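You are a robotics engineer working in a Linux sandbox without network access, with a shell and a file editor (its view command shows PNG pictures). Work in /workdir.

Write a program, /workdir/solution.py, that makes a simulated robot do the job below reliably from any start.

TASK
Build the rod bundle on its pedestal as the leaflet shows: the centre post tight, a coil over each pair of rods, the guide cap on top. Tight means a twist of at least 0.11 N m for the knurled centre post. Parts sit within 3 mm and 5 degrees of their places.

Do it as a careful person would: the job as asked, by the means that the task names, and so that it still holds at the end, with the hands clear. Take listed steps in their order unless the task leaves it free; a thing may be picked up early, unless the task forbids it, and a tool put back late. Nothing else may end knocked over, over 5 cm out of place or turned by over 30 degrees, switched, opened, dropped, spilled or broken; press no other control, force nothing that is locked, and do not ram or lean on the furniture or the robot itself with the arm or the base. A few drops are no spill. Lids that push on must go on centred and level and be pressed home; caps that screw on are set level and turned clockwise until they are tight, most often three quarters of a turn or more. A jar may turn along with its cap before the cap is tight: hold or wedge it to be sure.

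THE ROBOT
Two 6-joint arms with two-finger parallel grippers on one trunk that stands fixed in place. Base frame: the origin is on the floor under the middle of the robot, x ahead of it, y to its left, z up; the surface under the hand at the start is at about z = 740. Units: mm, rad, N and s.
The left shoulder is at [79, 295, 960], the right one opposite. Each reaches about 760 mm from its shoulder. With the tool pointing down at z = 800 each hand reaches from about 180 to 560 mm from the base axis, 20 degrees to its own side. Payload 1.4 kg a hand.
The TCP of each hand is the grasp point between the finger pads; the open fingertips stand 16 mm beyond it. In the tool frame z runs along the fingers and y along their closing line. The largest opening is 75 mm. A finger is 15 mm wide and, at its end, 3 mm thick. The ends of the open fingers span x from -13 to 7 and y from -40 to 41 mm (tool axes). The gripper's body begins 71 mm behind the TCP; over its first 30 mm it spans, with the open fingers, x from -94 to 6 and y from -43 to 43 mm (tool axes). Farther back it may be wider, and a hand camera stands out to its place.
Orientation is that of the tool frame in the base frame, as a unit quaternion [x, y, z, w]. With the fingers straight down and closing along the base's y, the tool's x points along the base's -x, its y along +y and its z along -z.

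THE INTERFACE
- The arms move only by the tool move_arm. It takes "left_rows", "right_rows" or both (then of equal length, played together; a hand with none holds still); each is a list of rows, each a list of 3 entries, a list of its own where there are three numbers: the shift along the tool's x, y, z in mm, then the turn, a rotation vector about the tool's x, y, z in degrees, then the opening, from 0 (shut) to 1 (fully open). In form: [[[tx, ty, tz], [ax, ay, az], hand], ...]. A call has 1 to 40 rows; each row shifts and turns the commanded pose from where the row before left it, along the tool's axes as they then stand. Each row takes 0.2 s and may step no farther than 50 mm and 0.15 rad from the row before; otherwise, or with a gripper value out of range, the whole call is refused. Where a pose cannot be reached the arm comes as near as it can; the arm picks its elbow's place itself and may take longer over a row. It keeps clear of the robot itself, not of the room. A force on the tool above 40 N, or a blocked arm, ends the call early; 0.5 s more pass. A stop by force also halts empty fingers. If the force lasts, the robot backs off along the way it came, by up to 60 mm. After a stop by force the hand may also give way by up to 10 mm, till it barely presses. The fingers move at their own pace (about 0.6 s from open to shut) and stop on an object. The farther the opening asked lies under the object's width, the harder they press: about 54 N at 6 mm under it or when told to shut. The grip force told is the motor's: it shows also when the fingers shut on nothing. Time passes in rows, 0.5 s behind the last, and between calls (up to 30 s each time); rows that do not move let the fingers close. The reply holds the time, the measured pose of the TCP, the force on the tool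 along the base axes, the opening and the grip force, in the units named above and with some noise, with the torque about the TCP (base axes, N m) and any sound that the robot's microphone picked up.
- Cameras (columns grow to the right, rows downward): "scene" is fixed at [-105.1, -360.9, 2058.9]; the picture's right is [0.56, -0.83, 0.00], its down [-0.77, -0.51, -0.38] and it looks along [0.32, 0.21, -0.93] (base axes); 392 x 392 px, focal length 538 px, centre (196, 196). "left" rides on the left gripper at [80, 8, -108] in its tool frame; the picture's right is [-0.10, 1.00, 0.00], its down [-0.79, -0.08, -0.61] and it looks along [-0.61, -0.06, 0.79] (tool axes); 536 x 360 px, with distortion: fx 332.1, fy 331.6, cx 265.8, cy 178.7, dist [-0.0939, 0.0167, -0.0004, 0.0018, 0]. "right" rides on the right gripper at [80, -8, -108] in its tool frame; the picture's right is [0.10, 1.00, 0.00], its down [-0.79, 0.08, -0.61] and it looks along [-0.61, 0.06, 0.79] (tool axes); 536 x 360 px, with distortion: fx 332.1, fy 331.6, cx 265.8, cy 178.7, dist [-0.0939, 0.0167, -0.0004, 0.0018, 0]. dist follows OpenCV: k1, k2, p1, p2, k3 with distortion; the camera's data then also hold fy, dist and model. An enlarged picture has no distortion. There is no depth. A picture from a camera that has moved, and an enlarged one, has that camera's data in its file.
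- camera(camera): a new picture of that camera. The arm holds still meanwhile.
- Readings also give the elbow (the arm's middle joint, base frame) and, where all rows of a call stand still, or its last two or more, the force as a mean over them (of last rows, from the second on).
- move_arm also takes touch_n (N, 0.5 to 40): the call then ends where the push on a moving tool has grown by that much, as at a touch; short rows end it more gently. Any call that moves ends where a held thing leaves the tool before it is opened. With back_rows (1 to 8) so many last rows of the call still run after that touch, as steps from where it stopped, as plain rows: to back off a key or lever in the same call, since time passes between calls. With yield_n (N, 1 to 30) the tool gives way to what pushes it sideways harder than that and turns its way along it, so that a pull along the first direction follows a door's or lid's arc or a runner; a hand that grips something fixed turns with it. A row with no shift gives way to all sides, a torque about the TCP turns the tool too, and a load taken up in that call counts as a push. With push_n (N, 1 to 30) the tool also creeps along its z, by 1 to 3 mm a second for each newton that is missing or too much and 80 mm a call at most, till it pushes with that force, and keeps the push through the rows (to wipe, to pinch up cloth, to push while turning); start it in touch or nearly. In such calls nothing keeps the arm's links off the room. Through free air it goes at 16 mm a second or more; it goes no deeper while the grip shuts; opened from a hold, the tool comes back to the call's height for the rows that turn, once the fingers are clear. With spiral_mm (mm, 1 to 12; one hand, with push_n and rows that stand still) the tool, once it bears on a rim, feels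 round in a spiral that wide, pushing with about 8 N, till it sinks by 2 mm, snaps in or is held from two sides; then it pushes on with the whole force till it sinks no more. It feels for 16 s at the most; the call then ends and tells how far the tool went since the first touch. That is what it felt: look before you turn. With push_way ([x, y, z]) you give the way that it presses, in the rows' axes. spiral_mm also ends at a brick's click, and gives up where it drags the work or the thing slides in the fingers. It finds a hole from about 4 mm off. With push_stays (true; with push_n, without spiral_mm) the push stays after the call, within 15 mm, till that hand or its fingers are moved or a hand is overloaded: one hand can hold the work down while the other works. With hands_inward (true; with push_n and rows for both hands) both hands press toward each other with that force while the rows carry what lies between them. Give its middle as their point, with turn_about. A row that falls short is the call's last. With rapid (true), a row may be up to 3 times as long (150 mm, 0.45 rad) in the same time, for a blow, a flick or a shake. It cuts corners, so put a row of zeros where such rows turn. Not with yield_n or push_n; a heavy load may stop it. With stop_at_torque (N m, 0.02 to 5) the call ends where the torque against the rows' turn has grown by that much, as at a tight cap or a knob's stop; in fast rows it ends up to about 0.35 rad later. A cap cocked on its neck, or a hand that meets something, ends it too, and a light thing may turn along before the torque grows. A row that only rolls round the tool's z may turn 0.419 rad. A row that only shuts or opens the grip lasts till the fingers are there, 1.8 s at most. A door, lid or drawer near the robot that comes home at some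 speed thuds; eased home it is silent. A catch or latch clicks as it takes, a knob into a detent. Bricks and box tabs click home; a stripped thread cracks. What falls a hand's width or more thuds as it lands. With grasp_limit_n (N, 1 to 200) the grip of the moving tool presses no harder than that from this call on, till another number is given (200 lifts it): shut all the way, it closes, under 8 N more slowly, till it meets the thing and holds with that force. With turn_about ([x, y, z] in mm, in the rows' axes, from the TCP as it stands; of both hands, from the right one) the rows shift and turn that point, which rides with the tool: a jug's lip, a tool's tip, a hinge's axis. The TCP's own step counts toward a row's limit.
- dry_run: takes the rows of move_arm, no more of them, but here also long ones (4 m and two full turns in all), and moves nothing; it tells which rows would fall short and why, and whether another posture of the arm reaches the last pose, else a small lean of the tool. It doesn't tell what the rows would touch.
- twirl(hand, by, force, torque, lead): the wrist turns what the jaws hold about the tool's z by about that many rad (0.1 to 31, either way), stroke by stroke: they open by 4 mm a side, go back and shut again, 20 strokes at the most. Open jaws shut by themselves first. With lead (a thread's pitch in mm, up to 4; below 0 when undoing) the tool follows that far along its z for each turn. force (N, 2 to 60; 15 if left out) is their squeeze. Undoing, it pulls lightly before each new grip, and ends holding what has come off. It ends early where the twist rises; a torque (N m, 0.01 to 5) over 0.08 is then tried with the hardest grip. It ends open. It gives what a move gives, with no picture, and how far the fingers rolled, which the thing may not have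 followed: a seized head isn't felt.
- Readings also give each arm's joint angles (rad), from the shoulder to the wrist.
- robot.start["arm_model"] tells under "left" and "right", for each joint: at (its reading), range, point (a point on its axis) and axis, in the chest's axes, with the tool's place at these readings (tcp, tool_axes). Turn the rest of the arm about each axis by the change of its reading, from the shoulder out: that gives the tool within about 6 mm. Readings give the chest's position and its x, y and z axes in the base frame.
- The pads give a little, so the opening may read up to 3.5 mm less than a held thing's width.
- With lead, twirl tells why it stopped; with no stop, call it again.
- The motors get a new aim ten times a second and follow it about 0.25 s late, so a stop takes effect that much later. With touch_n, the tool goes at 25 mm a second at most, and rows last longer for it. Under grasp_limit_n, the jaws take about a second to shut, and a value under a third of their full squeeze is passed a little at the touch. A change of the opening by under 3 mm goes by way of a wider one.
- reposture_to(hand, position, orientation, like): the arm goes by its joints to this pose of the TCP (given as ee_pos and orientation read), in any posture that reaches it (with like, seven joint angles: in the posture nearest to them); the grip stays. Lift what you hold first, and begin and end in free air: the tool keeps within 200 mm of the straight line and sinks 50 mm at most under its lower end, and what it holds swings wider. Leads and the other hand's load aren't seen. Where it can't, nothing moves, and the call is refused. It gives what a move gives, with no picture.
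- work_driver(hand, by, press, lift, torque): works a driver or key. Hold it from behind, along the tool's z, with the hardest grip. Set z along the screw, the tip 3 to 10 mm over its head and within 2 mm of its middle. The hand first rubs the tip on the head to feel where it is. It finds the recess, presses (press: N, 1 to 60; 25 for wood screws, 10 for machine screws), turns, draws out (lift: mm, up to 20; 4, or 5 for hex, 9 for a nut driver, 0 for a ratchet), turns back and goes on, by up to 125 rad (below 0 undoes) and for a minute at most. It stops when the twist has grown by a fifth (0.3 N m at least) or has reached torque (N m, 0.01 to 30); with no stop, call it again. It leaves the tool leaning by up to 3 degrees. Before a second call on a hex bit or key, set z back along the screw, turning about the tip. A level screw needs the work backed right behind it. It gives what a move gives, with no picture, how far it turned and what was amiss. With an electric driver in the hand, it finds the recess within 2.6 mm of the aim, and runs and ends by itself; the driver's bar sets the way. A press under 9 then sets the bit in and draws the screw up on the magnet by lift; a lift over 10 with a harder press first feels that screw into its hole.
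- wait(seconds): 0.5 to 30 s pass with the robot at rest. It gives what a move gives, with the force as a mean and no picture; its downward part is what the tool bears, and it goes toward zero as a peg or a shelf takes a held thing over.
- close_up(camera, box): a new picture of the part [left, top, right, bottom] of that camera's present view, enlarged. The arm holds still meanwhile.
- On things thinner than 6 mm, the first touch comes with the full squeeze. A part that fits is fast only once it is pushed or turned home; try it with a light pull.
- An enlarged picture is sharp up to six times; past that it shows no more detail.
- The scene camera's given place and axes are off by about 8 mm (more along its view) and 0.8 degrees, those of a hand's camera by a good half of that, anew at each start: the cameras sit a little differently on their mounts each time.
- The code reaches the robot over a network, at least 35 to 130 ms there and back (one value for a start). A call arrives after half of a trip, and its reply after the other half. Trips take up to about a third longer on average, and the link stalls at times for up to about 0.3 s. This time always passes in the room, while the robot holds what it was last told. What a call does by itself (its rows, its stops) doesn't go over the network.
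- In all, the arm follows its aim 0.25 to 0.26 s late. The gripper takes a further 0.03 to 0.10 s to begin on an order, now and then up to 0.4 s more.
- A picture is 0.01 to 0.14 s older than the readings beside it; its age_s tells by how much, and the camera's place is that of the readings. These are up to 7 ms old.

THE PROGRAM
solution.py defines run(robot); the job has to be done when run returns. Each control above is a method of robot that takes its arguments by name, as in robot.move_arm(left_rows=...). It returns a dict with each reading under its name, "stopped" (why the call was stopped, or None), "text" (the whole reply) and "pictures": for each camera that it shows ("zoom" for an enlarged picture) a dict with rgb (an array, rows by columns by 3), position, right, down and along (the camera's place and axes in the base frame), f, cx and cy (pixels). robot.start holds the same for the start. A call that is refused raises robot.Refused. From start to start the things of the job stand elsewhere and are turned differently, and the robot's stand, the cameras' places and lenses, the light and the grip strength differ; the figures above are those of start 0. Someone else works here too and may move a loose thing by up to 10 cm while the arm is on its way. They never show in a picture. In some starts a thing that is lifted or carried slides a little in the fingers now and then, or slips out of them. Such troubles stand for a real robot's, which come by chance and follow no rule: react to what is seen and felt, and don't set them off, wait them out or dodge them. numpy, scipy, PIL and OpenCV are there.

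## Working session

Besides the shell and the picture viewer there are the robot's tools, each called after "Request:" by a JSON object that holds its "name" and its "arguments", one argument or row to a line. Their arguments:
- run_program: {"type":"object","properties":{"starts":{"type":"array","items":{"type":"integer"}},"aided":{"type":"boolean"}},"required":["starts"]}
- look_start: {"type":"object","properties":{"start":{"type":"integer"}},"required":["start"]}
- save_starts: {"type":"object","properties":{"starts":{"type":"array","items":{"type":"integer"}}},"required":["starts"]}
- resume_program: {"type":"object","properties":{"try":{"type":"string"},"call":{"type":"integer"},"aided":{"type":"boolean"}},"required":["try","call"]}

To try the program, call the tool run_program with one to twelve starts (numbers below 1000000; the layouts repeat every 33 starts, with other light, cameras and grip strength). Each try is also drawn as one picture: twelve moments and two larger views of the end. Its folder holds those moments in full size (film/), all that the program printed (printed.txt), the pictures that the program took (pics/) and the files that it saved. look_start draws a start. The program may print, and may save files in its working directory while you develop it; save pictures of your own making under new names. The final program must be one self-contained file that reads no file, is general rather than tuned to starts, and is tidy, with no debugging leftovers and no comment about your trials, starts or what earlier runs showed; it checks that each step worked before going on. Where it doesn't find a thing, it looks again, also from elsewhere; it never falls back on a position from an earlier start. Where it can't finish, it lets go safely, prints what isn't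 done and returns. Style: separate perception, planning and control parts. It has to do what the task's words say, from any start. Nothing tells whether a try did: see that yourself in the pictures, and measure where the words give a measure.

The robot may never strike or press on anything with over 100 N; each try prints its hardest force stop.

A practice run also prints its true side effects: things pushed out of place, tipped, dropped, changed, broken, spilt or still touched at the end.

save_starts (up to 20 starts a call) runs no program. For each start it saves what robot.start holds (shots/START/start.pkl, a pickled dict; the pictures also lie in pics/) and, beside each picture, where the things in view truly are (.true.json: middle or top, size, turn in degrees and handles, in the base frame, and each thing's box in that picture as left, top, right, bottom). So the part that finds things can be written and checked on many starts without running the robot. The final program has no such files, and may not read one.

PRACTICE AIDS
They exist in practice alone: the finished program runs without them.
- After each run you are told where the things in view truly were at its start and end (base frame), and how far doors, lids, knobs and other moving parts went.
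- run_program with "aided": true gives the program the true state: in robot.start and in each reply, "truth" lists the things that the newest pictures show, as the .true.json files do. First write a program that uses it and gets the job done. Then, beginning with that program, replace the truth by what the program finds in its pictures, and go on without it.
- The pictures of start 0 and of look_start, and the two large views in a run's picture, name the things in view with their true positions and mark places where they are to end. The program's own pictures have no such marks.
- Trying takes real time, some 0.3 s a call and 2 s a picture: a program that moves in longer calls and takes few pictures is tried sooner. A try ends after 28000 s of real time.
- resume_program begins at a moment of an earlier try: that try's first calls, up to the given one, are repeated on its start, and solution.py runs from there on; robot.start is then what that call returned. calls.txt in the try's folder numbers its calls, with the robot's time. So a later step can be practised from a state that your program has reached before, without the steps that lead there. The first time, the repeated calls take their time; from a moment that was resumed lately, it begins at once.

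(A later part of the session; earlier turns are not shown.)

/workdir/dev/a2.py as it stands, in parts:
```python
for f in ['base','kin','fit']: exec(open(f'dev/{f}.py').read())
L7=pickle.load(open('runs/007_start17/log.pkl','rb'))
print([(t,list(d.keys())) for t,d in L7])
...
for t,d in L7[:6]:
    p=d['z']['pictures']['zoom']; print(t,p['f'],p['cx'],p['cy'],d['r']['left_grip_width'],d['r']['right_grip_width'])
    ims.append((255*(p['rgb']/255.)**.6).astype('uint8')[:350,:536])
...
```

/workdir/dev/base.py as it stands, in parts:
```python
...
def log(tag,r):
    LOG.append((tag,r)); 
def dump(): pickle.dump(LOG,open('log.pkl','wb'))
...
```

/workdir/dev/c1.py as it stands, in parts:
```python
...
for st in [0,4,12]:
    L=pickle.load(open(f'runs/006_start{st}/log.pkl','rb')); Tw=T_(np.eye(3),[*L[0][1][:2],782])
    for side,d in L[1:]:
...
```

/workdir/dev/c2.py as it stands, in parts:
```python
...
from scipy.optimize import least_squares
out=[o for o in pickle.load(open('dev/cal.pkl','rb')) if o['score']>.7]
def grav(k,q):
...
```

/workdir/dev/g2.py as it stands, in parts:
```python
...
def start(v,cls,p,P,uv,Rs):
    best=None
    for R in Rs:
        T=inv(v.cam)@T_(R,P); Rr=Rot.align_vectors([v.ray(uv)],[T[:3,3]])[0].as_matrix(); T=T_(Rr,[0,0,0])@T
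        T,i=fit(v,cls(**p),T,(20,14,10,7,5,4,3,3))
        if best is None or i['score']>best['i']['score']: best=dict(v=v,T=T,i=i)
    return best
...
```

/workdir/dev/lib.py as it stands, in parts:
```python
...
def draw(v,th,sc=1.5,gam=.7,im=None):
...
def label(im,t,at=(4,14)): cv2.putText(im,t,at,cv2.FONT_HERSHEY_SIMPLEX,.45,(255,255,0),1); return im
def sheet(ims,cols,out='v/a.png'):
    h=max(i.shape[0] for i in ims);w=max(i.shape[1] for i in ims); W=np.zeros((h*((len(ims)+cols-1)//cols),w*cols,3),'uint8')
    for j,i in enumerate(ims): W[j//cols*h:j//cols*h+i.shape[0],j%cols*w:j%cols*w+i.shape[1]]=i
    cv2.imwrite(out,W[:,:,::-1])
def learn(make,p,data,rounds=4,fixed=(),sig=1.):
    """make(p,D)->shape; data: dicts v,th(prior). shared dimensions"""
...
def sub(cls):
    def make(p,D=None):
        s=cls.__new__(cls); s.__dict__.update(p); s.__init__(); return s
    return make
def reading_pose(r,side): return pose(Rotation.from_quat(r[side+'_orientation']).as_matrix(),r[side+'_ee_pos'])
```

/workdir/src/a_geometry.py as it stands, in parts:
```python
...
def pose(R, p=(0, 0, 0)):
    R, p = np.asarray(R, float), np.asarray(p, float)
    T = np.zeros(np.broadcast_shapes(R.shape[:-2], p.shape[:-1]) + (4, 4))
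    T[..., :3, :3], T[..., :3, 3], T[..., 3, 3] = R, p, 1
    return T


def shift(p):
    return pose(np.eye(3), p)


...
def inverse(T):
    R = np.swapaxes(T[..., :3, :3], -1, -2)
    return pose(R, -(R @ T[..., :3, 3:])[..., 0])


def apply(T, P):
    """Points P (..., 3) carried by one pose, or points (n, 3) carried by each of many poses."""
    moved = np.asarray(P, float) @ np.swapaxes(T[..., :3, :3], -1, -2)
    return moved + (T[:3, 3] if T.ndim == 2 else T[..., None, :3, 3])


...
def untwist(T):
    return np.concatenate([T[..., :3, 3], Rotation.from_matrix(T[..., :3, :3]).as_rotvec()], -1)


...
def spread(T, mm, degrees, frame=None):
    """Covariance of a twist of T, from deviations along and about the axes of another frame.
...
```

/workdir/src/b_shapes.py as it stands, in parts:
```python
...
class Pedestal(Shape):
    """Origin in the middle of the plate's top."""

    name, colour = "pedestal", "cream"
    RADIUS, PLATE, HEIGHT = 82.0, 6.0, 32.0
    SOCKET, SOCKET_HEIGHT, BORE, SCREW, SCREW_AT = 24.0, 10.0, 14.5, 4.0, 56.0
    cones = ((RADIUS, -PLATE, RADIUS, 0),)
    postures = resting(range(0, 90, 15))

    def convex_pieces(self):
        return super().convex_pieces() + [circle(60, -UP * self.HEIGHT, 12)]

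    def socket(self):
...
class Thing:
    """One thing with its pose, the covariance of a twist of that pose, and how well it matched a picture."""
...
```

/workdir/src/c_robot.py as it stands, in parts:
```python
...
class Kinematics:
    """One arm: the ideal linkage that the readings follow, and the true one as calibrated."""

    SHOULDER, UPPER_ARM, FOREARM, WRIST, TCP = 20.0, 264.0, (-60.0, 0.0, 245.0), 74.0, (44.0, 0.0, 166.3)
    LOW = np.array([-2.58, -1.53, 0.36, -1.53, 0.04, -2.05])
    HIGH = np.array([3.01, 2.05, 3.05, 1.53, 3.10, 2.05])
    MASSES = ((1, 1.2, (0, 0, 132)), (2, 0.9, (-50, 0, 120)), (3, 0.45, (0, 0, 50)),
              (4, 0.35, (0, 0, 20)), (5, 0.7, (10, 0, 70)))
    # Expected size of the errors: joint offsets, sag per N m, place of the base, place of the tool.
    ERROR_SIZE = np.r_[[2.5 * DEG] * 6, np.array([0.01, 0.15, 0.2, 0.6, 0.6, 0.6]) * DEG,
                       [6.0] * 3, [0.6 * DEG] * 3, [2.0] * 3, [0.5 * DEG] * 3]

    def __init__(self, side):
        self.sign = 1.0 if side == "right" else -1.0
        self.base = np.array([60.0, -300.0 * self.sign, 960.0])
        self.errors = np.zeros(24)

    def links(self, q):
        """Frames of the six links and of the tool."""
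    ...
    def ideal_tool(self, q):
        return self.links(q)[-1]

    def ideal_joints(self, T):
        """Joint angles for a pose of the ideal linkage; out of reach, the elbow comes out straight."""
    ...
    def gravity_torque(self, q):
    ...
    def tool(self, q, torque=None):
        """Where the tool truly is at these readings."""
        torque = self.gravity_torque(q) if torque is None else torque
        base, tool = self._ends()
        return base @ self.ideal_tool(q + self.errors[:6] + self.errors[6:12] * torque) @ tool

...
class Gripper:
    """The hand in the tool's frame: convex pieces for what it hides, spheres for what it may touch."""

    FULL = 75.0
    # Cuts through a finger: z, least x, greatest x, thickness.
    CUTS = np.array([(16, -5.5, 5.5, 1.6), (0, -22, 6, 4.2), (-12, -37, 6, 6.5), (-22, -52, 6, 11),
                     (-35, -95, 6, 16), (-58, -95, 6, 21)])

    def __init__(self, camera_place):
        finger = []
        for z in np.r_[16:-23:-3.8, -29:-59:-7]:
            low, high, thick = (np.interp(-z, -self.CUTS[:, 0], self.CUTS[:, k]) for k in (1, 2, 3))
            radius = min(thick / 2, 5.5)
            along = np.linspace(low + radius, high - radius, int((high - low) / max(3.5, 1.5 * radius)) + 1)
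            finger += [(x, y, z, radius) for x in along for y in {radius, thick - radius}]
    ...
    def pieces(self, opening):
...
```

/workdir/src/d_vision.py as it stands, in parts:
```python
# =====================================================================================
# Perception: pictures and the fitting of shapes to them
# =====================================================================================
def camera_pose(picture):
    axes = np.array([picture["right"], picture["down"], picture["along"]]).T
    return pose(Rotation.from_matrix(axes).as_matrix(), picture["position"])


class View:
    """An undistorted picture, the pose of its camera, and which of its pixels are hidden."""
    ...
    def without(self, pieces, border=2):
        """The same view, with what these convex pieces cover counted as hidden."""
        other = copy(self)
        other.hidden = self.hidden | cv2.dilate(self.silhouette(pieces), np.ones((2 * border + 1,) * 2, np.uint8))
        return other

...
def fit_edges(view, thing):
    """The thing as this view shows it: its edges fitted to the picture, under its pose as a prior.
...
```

```bash
cd /workdir; cat > dev/t1.py <<'E'
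exec(open('dev/lib.py').read())
cal=pickle.load(open('dev/cal.pkl','rb')); data=[]; i=0
for st in (0,4,12):
    L=pickle.load(open(f'runs/006_start{st}/log.pkl','rb')); Tw=shift([*L[0][1][:2],772])
    for side,d in L[1:]:
        o=cal[i]; i+=1
        if o['score']<.5: continue
        p=d['z']['pictures']['zoom']; v=View(p,o['C']); m=inverse(o['tool'])@o['Cr']
        G=Gripper(m[:3,3]); v=v.without([apply(o['C']@inverse(m),x) for x in G.pieces(75)],14)
        data.append(dict(st=st,side=side,v=v,th=Thing(PEDESTAL,Tw),cov=spread(Tw,4,2),o=o,Tw=Tw,m=m,p=p,r=d['r']))
print(len(data))
t=time.time()
p=learn(sub(Pedestal),dict(PLATE=6,SOCKET=24,SOCKET_HEIGHT=10,BORE=14.5,SCREW=4,SCREW_AT=56),data[::2],5); print(time.time()-t)
M=sub(Pedestal)(p)
for D in data: D['th']=fit_edges(D['v'],Thing(M,D['th'].pose,D['cov']))
sheet([draw(D['v'],D['th']) for D in data[::23]][:4],2)
pickle.dump([dict(st=D['st'],side=D['side'],C=D['Tw']@inverse(D['th'].pose)@D['v'].camera,score=D['th'].score,**{k:D['o'][k] for k in('Cr','q','tool','q0')},p=D['p']) for D in data],open('dev/cal2.pkl','wb'))
E
python dev/t1.py
```

```text
122
{'PLATE': 8.04, 'SOCKET': 24.26, 'SOCKET_HEIGHT': 10.02, 'BORE': 15.55, 'SCREW': 3.87, 'SCREW_AT': 56.3} score 0.985
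10.007634401321411
```

View /workdir/v/a.png

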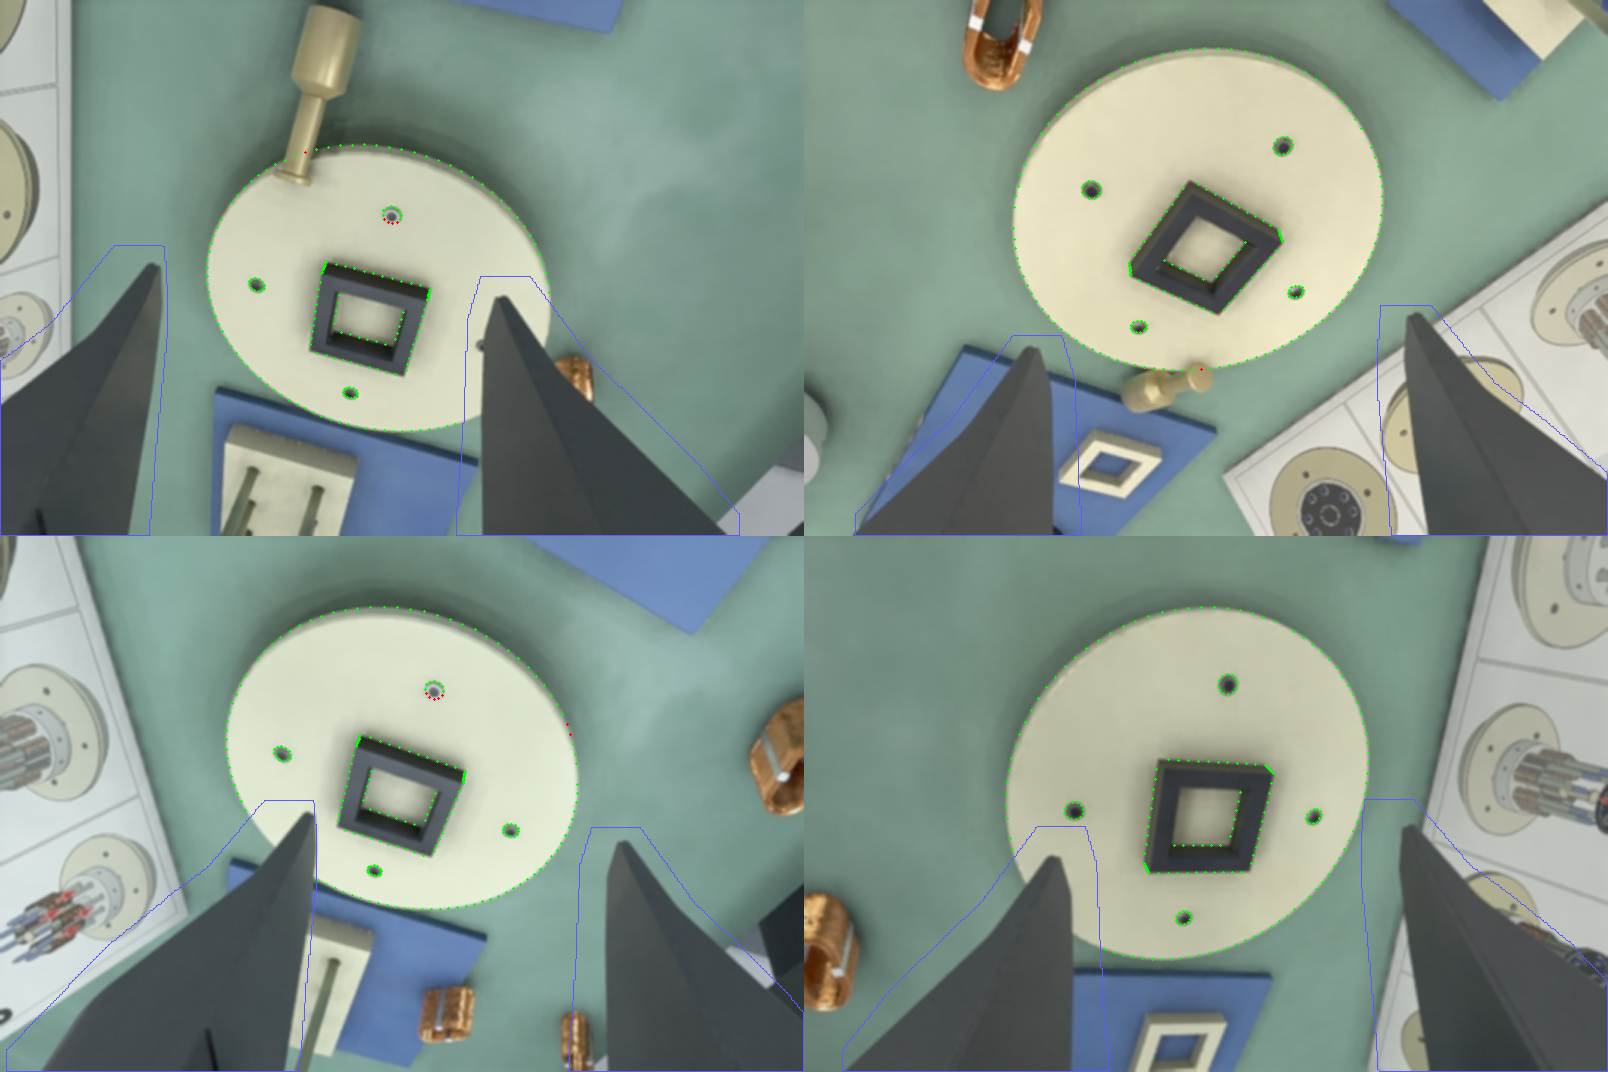

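```bash
cd /workdir; sed -i 's/RADIUS, PLATE, HEIGHT = 82.0, 6.0, 32.0/RADIUS, PLATE, HEIGHT = 82.0, 8.0, 32.0/; s/SOCKET, SOCKET_HEIGHT, BORE, SCREW, SCREW_AT = .*/SOCKET, SOCKET_HEIGHT, BORE, SCREW, SCREW_AT = 24.25, 10.0, 15.55, 3.9, 56.3/' src/b_shapes.py
cat > dev/t2.py <<'E'
exec(open('dev/lib.py').read())
cal=pickle.load(open('dev/cal2.pkl','rb'))
data=[]
def add(key,p,tool,w):
    v=View(p,inverse(tool)@camera_pose(p)); T=np.eye(4)
    data.append(dict(key=key,v=v,w=w,th=Thing(None,T),cov=spread(T,5,.01)))
for o in cal[::4]: add((o['st'],o['side']),o['p'],o['tool'],75)
for t,d in pickle.load(open('runs/007_start17/log.pkl','rb'))[:6]:
    s=t[4:]; add((17,s),d['z']['pictures']['zoom'],reading_pose(d['r'],s),{75:75,31:30.6,30:29.9,0:0}[round(d['r'][s+'_grip_width'])])
def make(p,D):
    Gripper.CUTS=Gripper.CUTS.copy()
    class F(Fingertips):
        def edges(s,eye):
            Gripper.CUTS[0,3]=p['t0'];Gripper.CUTS[1,3]=p['t1'];Gripper.CUTS[1,1]=p['b1'];Gripper.CUTS[0,1]=p['b0']
            return super().edges(eye)
    return F(D['w']+p['w'])
p=dict(t0=1.6,t1=4.2,b0=-5.5,b1=-22,w=0)
for D in data:
    best=max([fit_edges(D['v'],Thing(make(p,D),shift(s),D['cov'])) for s in [(0,0,0),(4,0,0),(-4,0,0),(0,4,0),(0,-4,0)]],key=lambda t:t.score); D['th']=best
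p=learn(make,p,[D for D in data if D['w']>10],5,['w'])
for D in data: print(D['key'],D['w'],D['th'].pose[:3,3],round(D['th'].score,2),np.sqrt(np.diag(D['th'].cov))[:3])
ims=[]
for D in [data[i] for i in(0,12,-6,-5,-3,-2)]: ims.append(draw(D['v'],D['th'],1.5)[100:420])
sheet(ims,2)
E
python dev/t2.py
cat > dev/t3.py <<'E'
exec(open('dev/lib.py').read())
cal=pickle.load(open('dev/cal2.pkl','rb'))
for use in ('', 'b','bf'):
 for st in (0,4,12):
  for side in('right','left'):
    D=[o for o in cal if o['st']==st and o['side']==side and o['score']>.8]; k=Kinematics(side)
    m=inverse(k.ideal_tool(D[0]['q']))@D[0]['Cr']; Cr=np.array([o['Cr'] for o in D]); C=np.array([o['C'] for o in D])
    q=k.ideal_joints(Cr@inverse(m)); tq=k.gravity_torque(q); s=np.sign(q-np.array([o['q0'] for o in D]))
    P=np.r_[[(380,-60),(430,-10)][st==12],772.]; pc=apply(inverse(C),P[None])[:,0]
    size=k.ERROR_SIZE.copy(); size[18:21]=5
    def res(x):
        k.errors=x[:24]*size; c=k.tool(q+s*x[24:30]*.2*DEG*('b' in use),tq)@m
        d=inverse(C)@c
        return np.r_[((np.einsum('nij,nj->ni',d[:,:3,:3],pc*(1+x[30]*.01*('f' in use)))+d[:,:3,3]-pc)/.4).ravel(),(untwist(d)[:,3:]/(.12*DEG)).ravel(),x]
    x=least_squares(res,np.zeros(31)).x; r=res(x); n=len(D); e=k.errors
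    print(use,st,side,n,r[:3*n].reshape(-1,3).std(0)*.4,r[3*n:6*n].reshape(-1,3).std(0)*.12,'off',e[:6]/DEG,'sag',e[7:12]/DEG,'\n       B',e[12:15],e[15:18]/DEG,'T',e[18:21],e[21:]/DEG,'b',x[24:30]*.2,'f',x[30].round(2))
E
python dev/t3.py
```

```text
{'t0': 2.85, 't1': 5.36, 'b0': -5.11, 'b1': -19.34, 'w': -0.0} score 0.942
(0, 'right') 75 [-4.85  1.55  9.11] 0.9 [0.11 0.05 0.5 ]
(0, 'right') 75 [-5.7   3.39  9.02] 0.92 [0.11 0.05 0.43]
(0, 'right') 75 [-4.92  3.63  8.48] 0.92 [0.11 0.05 0.49]
(0, 'right') 75 [-5.    3.43  9.73] 0.94 [0.14 0.06 0.44]
(0, 'right') 75 [-5.9   2.36  8.78] 0.92 [0.12 0.06 0.51]
(0, 'left') 75 [ 3.01  0.87 -0.33] 0.98 [0.09 0.05 0.34]
(0, 'left') 75 [ 2.69 -0.34 -0.16] 0.98 [0.09 0.05 0.32]
(0, 'left') 75 [ 2.8   0.42 -0.46] 0.98 [0.1  0.05 0.34]
(0, 'left') 75 [ 2.63  0.27 -0.13] 1.0 [0.09 0.05 0.34]
(0, 'left') 75 [ 2.8   1.46 -0.17] 0.98 [0.09 0.05 0.33]
(0, 'left') 75 [ 2.75  0.03 -0.29] 0.94 [0.08 0.04 0.4 ]
(4, 'right') 75 [-0.08  2.49  7.59] 0.98 [0.1  0.05 0.36]
(4, 'right') 75 [-2.51  3.41  7.74] 0.96 [0.1  0.05 0.46]
(4, 'right') 75 [-1.53  3.82  7.98] 0.98 [0.11 0.05 0.39]
(4, 'right') 75 [-2.49  3.69  8.08] 0.98 [0.09 0.05 0.37]
(4, 'right') 75 [-1.4   3.45  7.89] 0.96 [0.11 0.06 0.55]
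(4, 'left') 75 [ 4.55  1.31 -7.79] 1.0 [0.09 0.05 0.31]
(4, 'left') 75 [ 3.65  1.26 -8.18] 0.98 [0.08 0.04 0.31]
(4, 'left') 75 [ 3.41  1.65 -7.91] 0.96 [0.09 0.05 0.31]
(4, 'left') 75 [ 3.65  0.79 -8.46] 1.0 [0.08 0.04 0.29]
(4, 'left') 75 [ 4.73  1.41 -8.22] 0.96 [0.08 0.04 0.3 ]
(12, 'right') 75 [-1.25 -0.26 -0.61] 0.92 [0.1  0.05 0.36]
(12, 'right') 75 [-1.71 -1.65 -0.89] 0.96 [0.11 0.06 0.42]
(12, 'right') 75 [-1.67 -1.24 -0.63] 0.9 [0.1  0.05 0.44]
(12, 'right') 75 [ 0.2   0.14 -0.64] 0.85 [0.11 0.06 0.4 ]
(12, 'right') 75 [-0.17 -0.12 -0.06] 0.96 [0.1  0.05 0.4 ]
(12, 'left') 75 [ 2.57 -3.62 -0.82] 1.0 [0.1  0.05 0.35]
(12, 'left') 75 [ 3.35 -2.13 -0.11] 0.96 [0.09 0.05 0.35]
(12, 'left') 75 [ 2.42 -1.34 -0.16] 1.0 [0.1  0.05 0.36]
(12, 'left') 75 [ 2.14 -3.45 -0.65] 0.85 [0.1  0.05 0.43]
(12, 'left') 75 [ 3.92 -3.24  0.34] 1.0 [0.09 0.05 0.33]
(17, 'left') 75 [-0.76 -4.54 -1.96] 0.54 [0.17 0.11 0.47]
(17, 'left') 30.6 [-6.85 -8.62  8.66] 0.98 [0.17 0.05 0.41]
(17, 'left') 0 [-4.01  0.72  0.  ] 0.23 [2.6  0.28 4.16]
(17, 'right') 75 [-0.14 -0.73 -2.98] 0.88 [0.07 0.03 0.31]
(17, 'right') 29.9 [ 0.14 -0.84 -3.54] 0.98 [0.16 0.04 0.37]
(17, 'right') 0 [ 0.84 -0.93 -4.69] 0.58 [2.23 0.25 3.52]
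 0 right 20 [0.39 0.67 0.4 ] [0.13 0.16 0.19] off [ 0.23 -0.56  1.5   4.85  0.23  2.4 ] sag [ 0.07 -0.12  0.96  0.84  0.84] 
       B [22.35 -1.33 -4.05] [ 0.19 -0.85  0.01] T [ 6.77 -2.59 -8.9 ] [ 0.55 -0.43  0.12] b [0. 0. 0. 0. 0. 0.] f 0.0
 0 left 22 [0.7  0.6  0.42] [0.09 0.13 0.14] off [ 0.55 -0.43  0.06 -0.37  1.41  1.76] sag [ 0.05 -0.04  0.64  0.7   0.31] 
       B [-2.73 -0.03 -3.92] [-0.   -0.82 -0.03] T [-0.72 -0.34  0.16] [ 0.23 -0.16 -0.07] b [0. 0. 0. 0. 0. 0.] f 0.0
 4 right 19 [0.56 0.45 0.39] [0.17 0.15 0.13] off [-0.1   0.32  0.02  2.53 -1.12 -1.44] sag [0.05 0.06 1.01 0.75 0.28] 
       B [12.71 -1.71 -0.58] [-0.15 -1.07 -0.01] T [ 3.19 -3.27 -6.98] [ 0.06  0.01 -0.03] b [0. 0. 0. 0. 0. 0.] f 0.0
 4 left 20 [0.62 0.64 0.41] [0.17 0.12 0.16] off [0.17 0.26 1.15 0.26 0.78 1.56] sag [ 0.05 -0.05  0.69  1.15  0.55] 
       B [4.06 1.17 0.55] [-0.12 -1.48 -0.01] T [-2.87 -2.48  9.83] [ 0.33  0.15 -0.04] b [0. 0. 0. 0. 0. 0.] f 0.0
 12 right 22 [0.57 0.54 0.44] [0.14 0.17 0.16] off [-0.28  0.04  0.87 -0.46 -1.51 -2.46] sag [0.05 0.07 0.53 1.1  0.79] 
       B [ 0.58 -1.3   0.68] [ 0.1  -1.51 -0.02] T [2.12 0.46 2.12] [-0.51  0.07 -0.1 ] b [0. 0. 0. 0. 0. 0.] f 0.0
 12 left 19 [0.56 0.41 0.48] [0.08 0.13 0.15] off [-0.13 -0.08  0.14 -0.34 -0.47 -0.09] sag [0.06 0.04 0.62 0.81 0.87] 
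       B [-0.    0.32 -2.44] [-0.11 -1.08  0.01] T [-0.51  2.66 -0.05] [-0.16  0.16 -0.02] b [0. 0. 0. 0. 0. 0.] f 0.0
b 0 right 20 [0.31 0.34 0.28] [0.12 0.13 0.11] off [ 0.16 -0.15  0.31  5.16  0.15  2.36] sag [ 0.06 -0.    0.66  0.55  0.45] 
       B [20.87 -1.82 -7.19] [ 0.1  -0.89  0.01] T [  6.73  -2.6  -11.47] [ 0.54 -0.43  0.11] b [-0.17 -0.04  0.   -0.01 -0.06 -0.04] f 0.0
b 0 left 22 [0.3  0.22 0.22] [0.06 0.09 0.08] off [ 0.45  0.42 -0.64 -0.67  1.51  1.64] sag [0.02 0.06 0.29 0.47 0.17] 
       B [-4.42  0.5  -2.71] [-0.12 -0.82 -0.03] T [-0.54 -0.58 -1.55] [ 0.27 -0.17 -0.06] b [-0.14 -0.01  0.01 -0.01 -0.06 -0.08] f 0.0
b 4 right 19 [0.25 0.2  0.29] [0.17 0.12 0.07] off [-0.19  0.56 -0.41  2.97 -1.19 -1.54] sag [0.04 0.02 0.62 0.51 0.17] 
       B [11.55 -1.82 -4.31] [-0.24 -1.06 -0.01] T [ 3.28 -3.37 -9.42] [ 0.07 -0.01 -0.04] b [-0.13 -0.03  0.   -0.06 -0.03 -0.06] f 0.0
b 4 left 20 [0.47 0.33 0.28] [0.15 0.11 0.14] off [0.23 0.39 0.83 0.17 0.7  1.62] sag [ 0.05 -0.04  0.6   0.78  0.51] 
       B [3.57 2.32 1.5 ] [ 0.21 -1.31 -0.01] T [-2.7  -2.35  9.01] [ 0.36  0.13 -0.05] b [-0.1  -0.03 -0.   -0.01 -0.03 -0.07] f 0.0
b 12 right 22 [0.26 0.27 0.27] [0.13 0.1  0.08] off [-0.3   0.84  0.19 -0.47 -1.46 -2.5 ] sag [0.02 0.11 0.23 0.63 0.18] 
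       B [-0.85 -2.08 -0.43] [ 0.07 -1.45 -0.02] T [ 2.23  0.54 -0.74] [-0.55  0.03 -0.1 ] b [-0.16 -0.03 -0.01 -0.02 -0.07 -0.1 ] f 0.0
b 12 left 19 [0.22 0.29 0.25] [0.06 0.08 0.07] off [-0.17  0.65 -0.38 -0.19 -0.52 -0.13] sag [0.03 0.03 0.52 0.31 0.22] 
       B [-1.12  1.02 -4.16] [-0.06 -1.08  0.01] T [-0.55  2.69 -2.66] [-0.17  0.07 -0.02] b [-0.15 -0.05 -0.01  0.   -0.08 -0.08] f 0.0
bf 0 right 20 [0.31 0.35 0.23] [0.12 0.12 0.1 ] off [ 0.14 -0.32 -0.05  5.44  0.16  2.34] sag [0.09 0.04 0.7  0.69 0.44] 
       B [21.25 -1.28 -9.27] [ 0.18 -1.01  0.01] T [ 5.66 -2.55 -9.97] [ 0.53 -0.42  0.11] b [-0.17 -0.06 -0.02 -0.02 -0.06 -0.04] f -0.75
bf 0 left 22 [0.28 0.2  0.19] [0.07 0.08 0.08] off [ 0.46  0.13 -0.75 -0.27  1.49  1.65] sag [0.04 0.05 0.41 0.55 0.17] 
       B [-3.72 -0.22 -5.87] [-0.16 -0.88 -0.03] T [-1.47 -0.65 -0.36] [ 0.27 -0.17 -0.06] b [-0.15 -0.03 -0.01 -0.01 -0.05 -0.08] f -0.75
bf 4 right 19 [0.26 0.2  0.28] [0.17 0.12 0.07] off [-0.18  0.45 -0.49  3.06 -1.19 -1.53] sag [0.05 0.04 0.62 0.59 0.17] 
       B [11.86 -1.64 -5.02] [-0.2  -1.1  -0.01] T [ 2.86 -3.31 -8.72] [ 0.07 -0.01 -0.04] b [-0.13 -0.04 -0.01 -0.07 -0.03 -0.06] f -0.32
bf 4 left 20 [0.47 0.33 0.28] [0.15 0.11 0.14] off [0.23 0.37 0.78 0.3  0.72 1.61] sag [ 0.05 -0.05  0.66  0.81  0.51] 
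       B [3.62 2.04 0.35] [ 0.15 -1.34 -0.01] T [-3.1  -2.38  9.42] [ 0.36  0.13 -0.05] b [-0.11 -0.04 -0.01 -0.01 -0.04 -0.07] f -0.31
bf 12 right 22 [0.27 0.26 0.24] [0.14 0.09 0.07] off [-0.28  0.57  0.22 -0.3  -1.45 -2.48] sag [0.04 0.1  0.31 0.75 0.18] 
       B [-0.09 -1.66 -2.13] [ 0.16 -1.54 -0.02] T [1.6  0.61 0.16] [-0.55  0.03 -0.1 ] b [-0.16 -0.03 -0.02 -0.02 -0.07 -0.1 ] f -0.5
bf 12 left 19 [0.21 0.28 0.26] [0.06 0.08 0.07] off [-0.16  0.56 -0.45 -0.11 -0.52 -0.12] sag [0.04 0.05 0.52 0.37 0.21] 
       B [-0.78  0.77 -4.97] [-0.1  -1.13  0.01] T [-0.89  2.69 -2.15] [-0.17  0.08 -0.02] b [-0.15 -0.05 -0.02  0.   -0.08 -0.08] f -0.27
```

View /workdir/v/a.png

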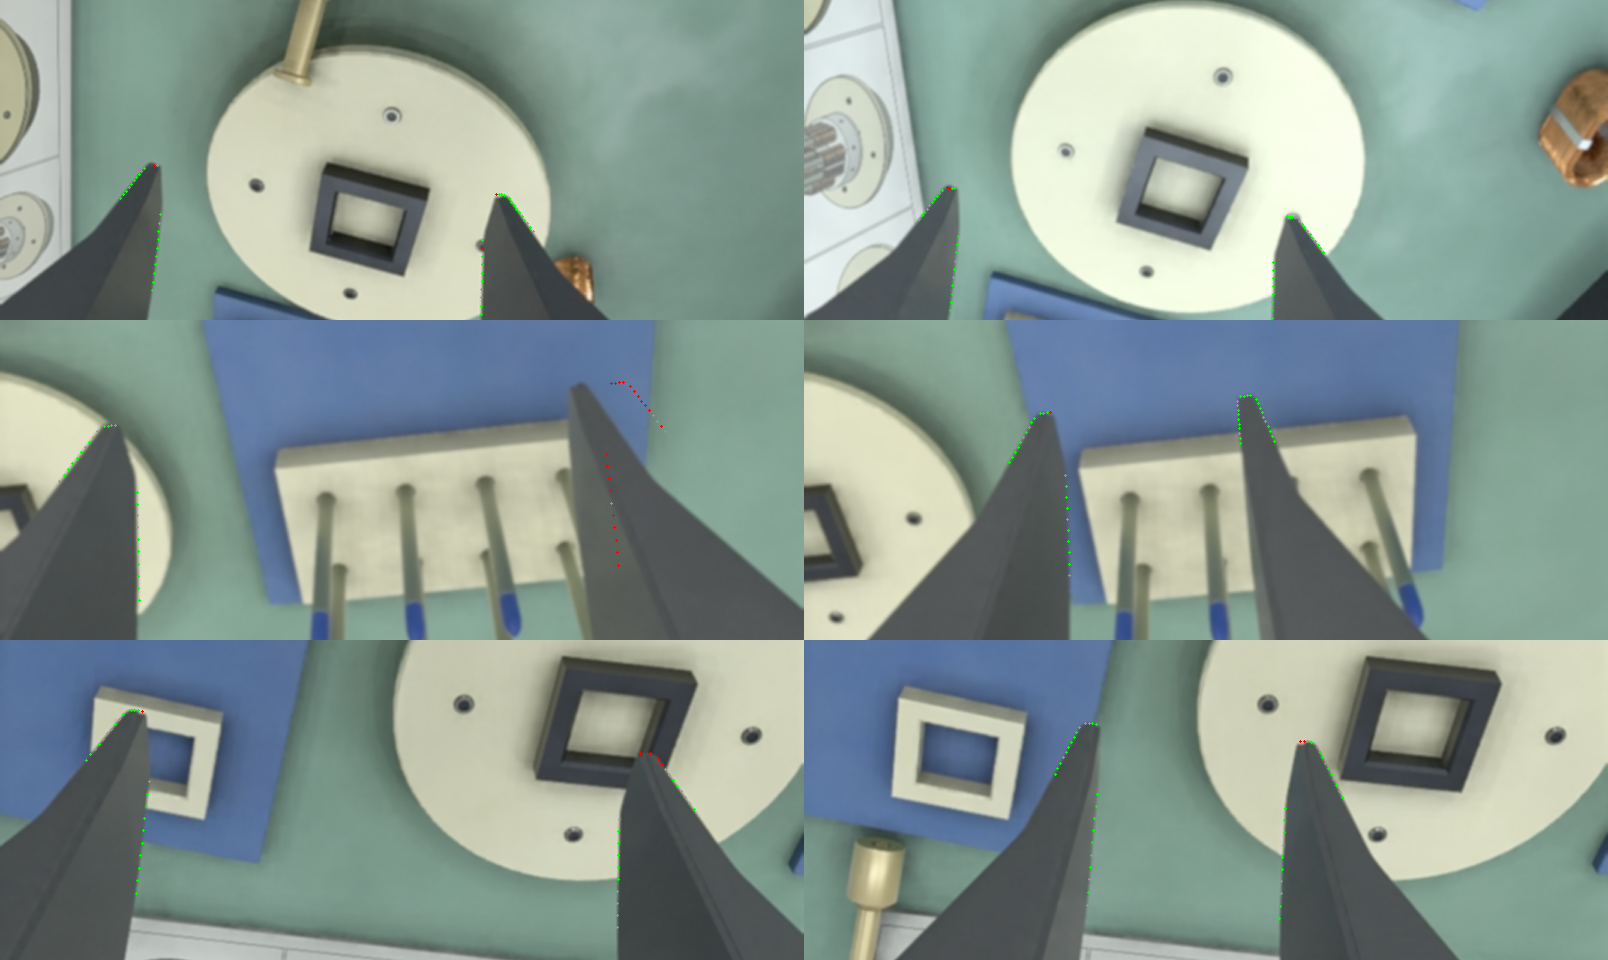

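```bash
cd /workdir; python - <<'E'
s=open('src/c_robot.py').read()
s=s.replace('''    CUTS = np.array([(16, -5.5, 5.5, 1.6), (0, -22, 6, 4.2), (-12, -37, 6, 6.5), (-22, -52, 6, 11),
                     (-35, -95, 6, 16), (-58, -95, 6, 21)])''','''    CUTS = np.array([(16, -3.7, 7, 2.85), (0, -17.8, 7.5, 5.35), (-12, -34, 7.5, 7.4), (-22, -51, 7.5, 11.5),
                     (-35, -94, 7.5, 16.5), (-58, -94, 7.5, 22)])''')
s=s.replace("[6.0] * 3, [0.6 * DEG] * 3, [2.0] * 3, [0.5 * DEG] * 3]","12, 4, 5, np.array([0.4, 1.2, 0.1]) * DEG, [1.5] * 3, [0.5 * DEG] * 3]")
open('src/c_robot.py','w').write(s)
E
cat > dev/t4.py <<'E'
exec(open('dev/lib.py').read())
from collections import defaultdict
S=defaultdict(list)
for st in range(35):
    d=pickle.load(open(f'shots/{st}/start.pkl','rb'))
    for side in('left','right'):
        im=cv2.GaussianBlur(d['pictures'][side]['rgb'].astype('float32'),(0,0),.8)+2; lg=np.log(im)
        a,b,l=lg[...,0]-lg[...,1],lg[...,2]-lg[...,1],lg.mean(2)
        m=(a<-.12)&(a>-.5)&(b<0)&(b>-.3)&(l>3.7); F=np.stack([a-np.median(a[m]),b-np.median(b[m]),l-np.median(l[m])],-1)
        S['table'].append(F[m][::50])
        for t in json.load(open(f'shots/{st}/pics/000_{side}.true.json'))['things']:
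            if 'box' not in t: continue
            x0,y0,x1,y1=t['box']
            if x0<0 or y0<0 or x1>535 or y1>170: continue
            w,h=(x1-x0),(y1-y0); k=.3 if 'post' in t['name'] else .22
            S[t['name']].append(F[int(y0+h*k):int(y1-h*k),int(x0+w*k):int(x1-w*k)].reshape(-1,3))
ims=[]
for n,v in S.items():
    X=np.vstack(v); print(n,len(v),*[np.percentile(X[:,i],[5,25,50,75,95]) for i in range(3)])
    im=[]
    for i,j,r1,r2 in((0,1,(-.5,1.5),(-1.2,1.2)),(0,2,(-.5,1.5),(-2,1.2))):
        H=np.histogram2d(X[:,j],X[:,i],(150,200),(r2,r1))[0][::-1]; H=(255*np.log1p(H)/np.log1p(H.max())).astype('uint8'); H=cv2.cvtColor(H,cv2.COLOR_GRAY2RGB)
        for g in np.arange(-2,2,.5):
            x=int((g-r1[0])/(r1[1]-r1[0])*200); y=int(150-(g-r2[0])/(r2[1]-r2[0])*150); c=(0,160,0) if g==0 else (60,0,0)
            if 0<=x<200: H[:,x]=np.maximum(H[:,x],c)
            if 0<=y<150: H[y]=np.maximum(H[y],c)
        im.append(H)
    ims.append(label(cv2.resize(np.hstack(im),None,fx=1.4,fy=1.4),n))
sheet(ims,3)
E
python dev/t4.py
```

```text
table 70 [-0.02 -0.01  0.    0.01  0.04] [-0.03 -0.01  0.    0.01  0.02] [-0.29 -0.06 -0.    0.05  0.1 ]
blue-tipped rod 41 [-0.03  0.16  0.22  0.26  0.29] [-0.14 -0.08 -0.06  0.03  0.54] [-0.56 -0.37 -0.2   0.15  0.39]
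tied copper coil 102 [0.26 0.49 0.65 0.74 1.03] [-1.03 -0.52 -0.4  -0.14  0.06] [-1.58 -0.84 -0.41 -0.08  0.37]
guide cap 5 [0.13 0.21 0.22 0.23 0.25] [0.12 0.16 0.18 0.19 0.24] [-1.83 -1.2  -0.99 -0.86 -0.7 ]
knurled centre post 10 [0.04 0.26 0.33 0.35 0.37] [-0.42 -0.32 -0.25 -0.2  -0.04] [-0.4  -0.27 -0.15  0.08  0.47]
rod collar 10 [0.23 0.24 0.24 0.24 0.25] [0.1  0.12 0.12 0.13 0.15] [-0.08  0.22  0.34  0.44  0.65]
rod board 1 [-0.05 -0.02  0.14  0.27  0.28] [-0.11 -0.07  0.3   0.53  0.55] [-0.43 -0.21 -0.15  0.33  0.46]
```

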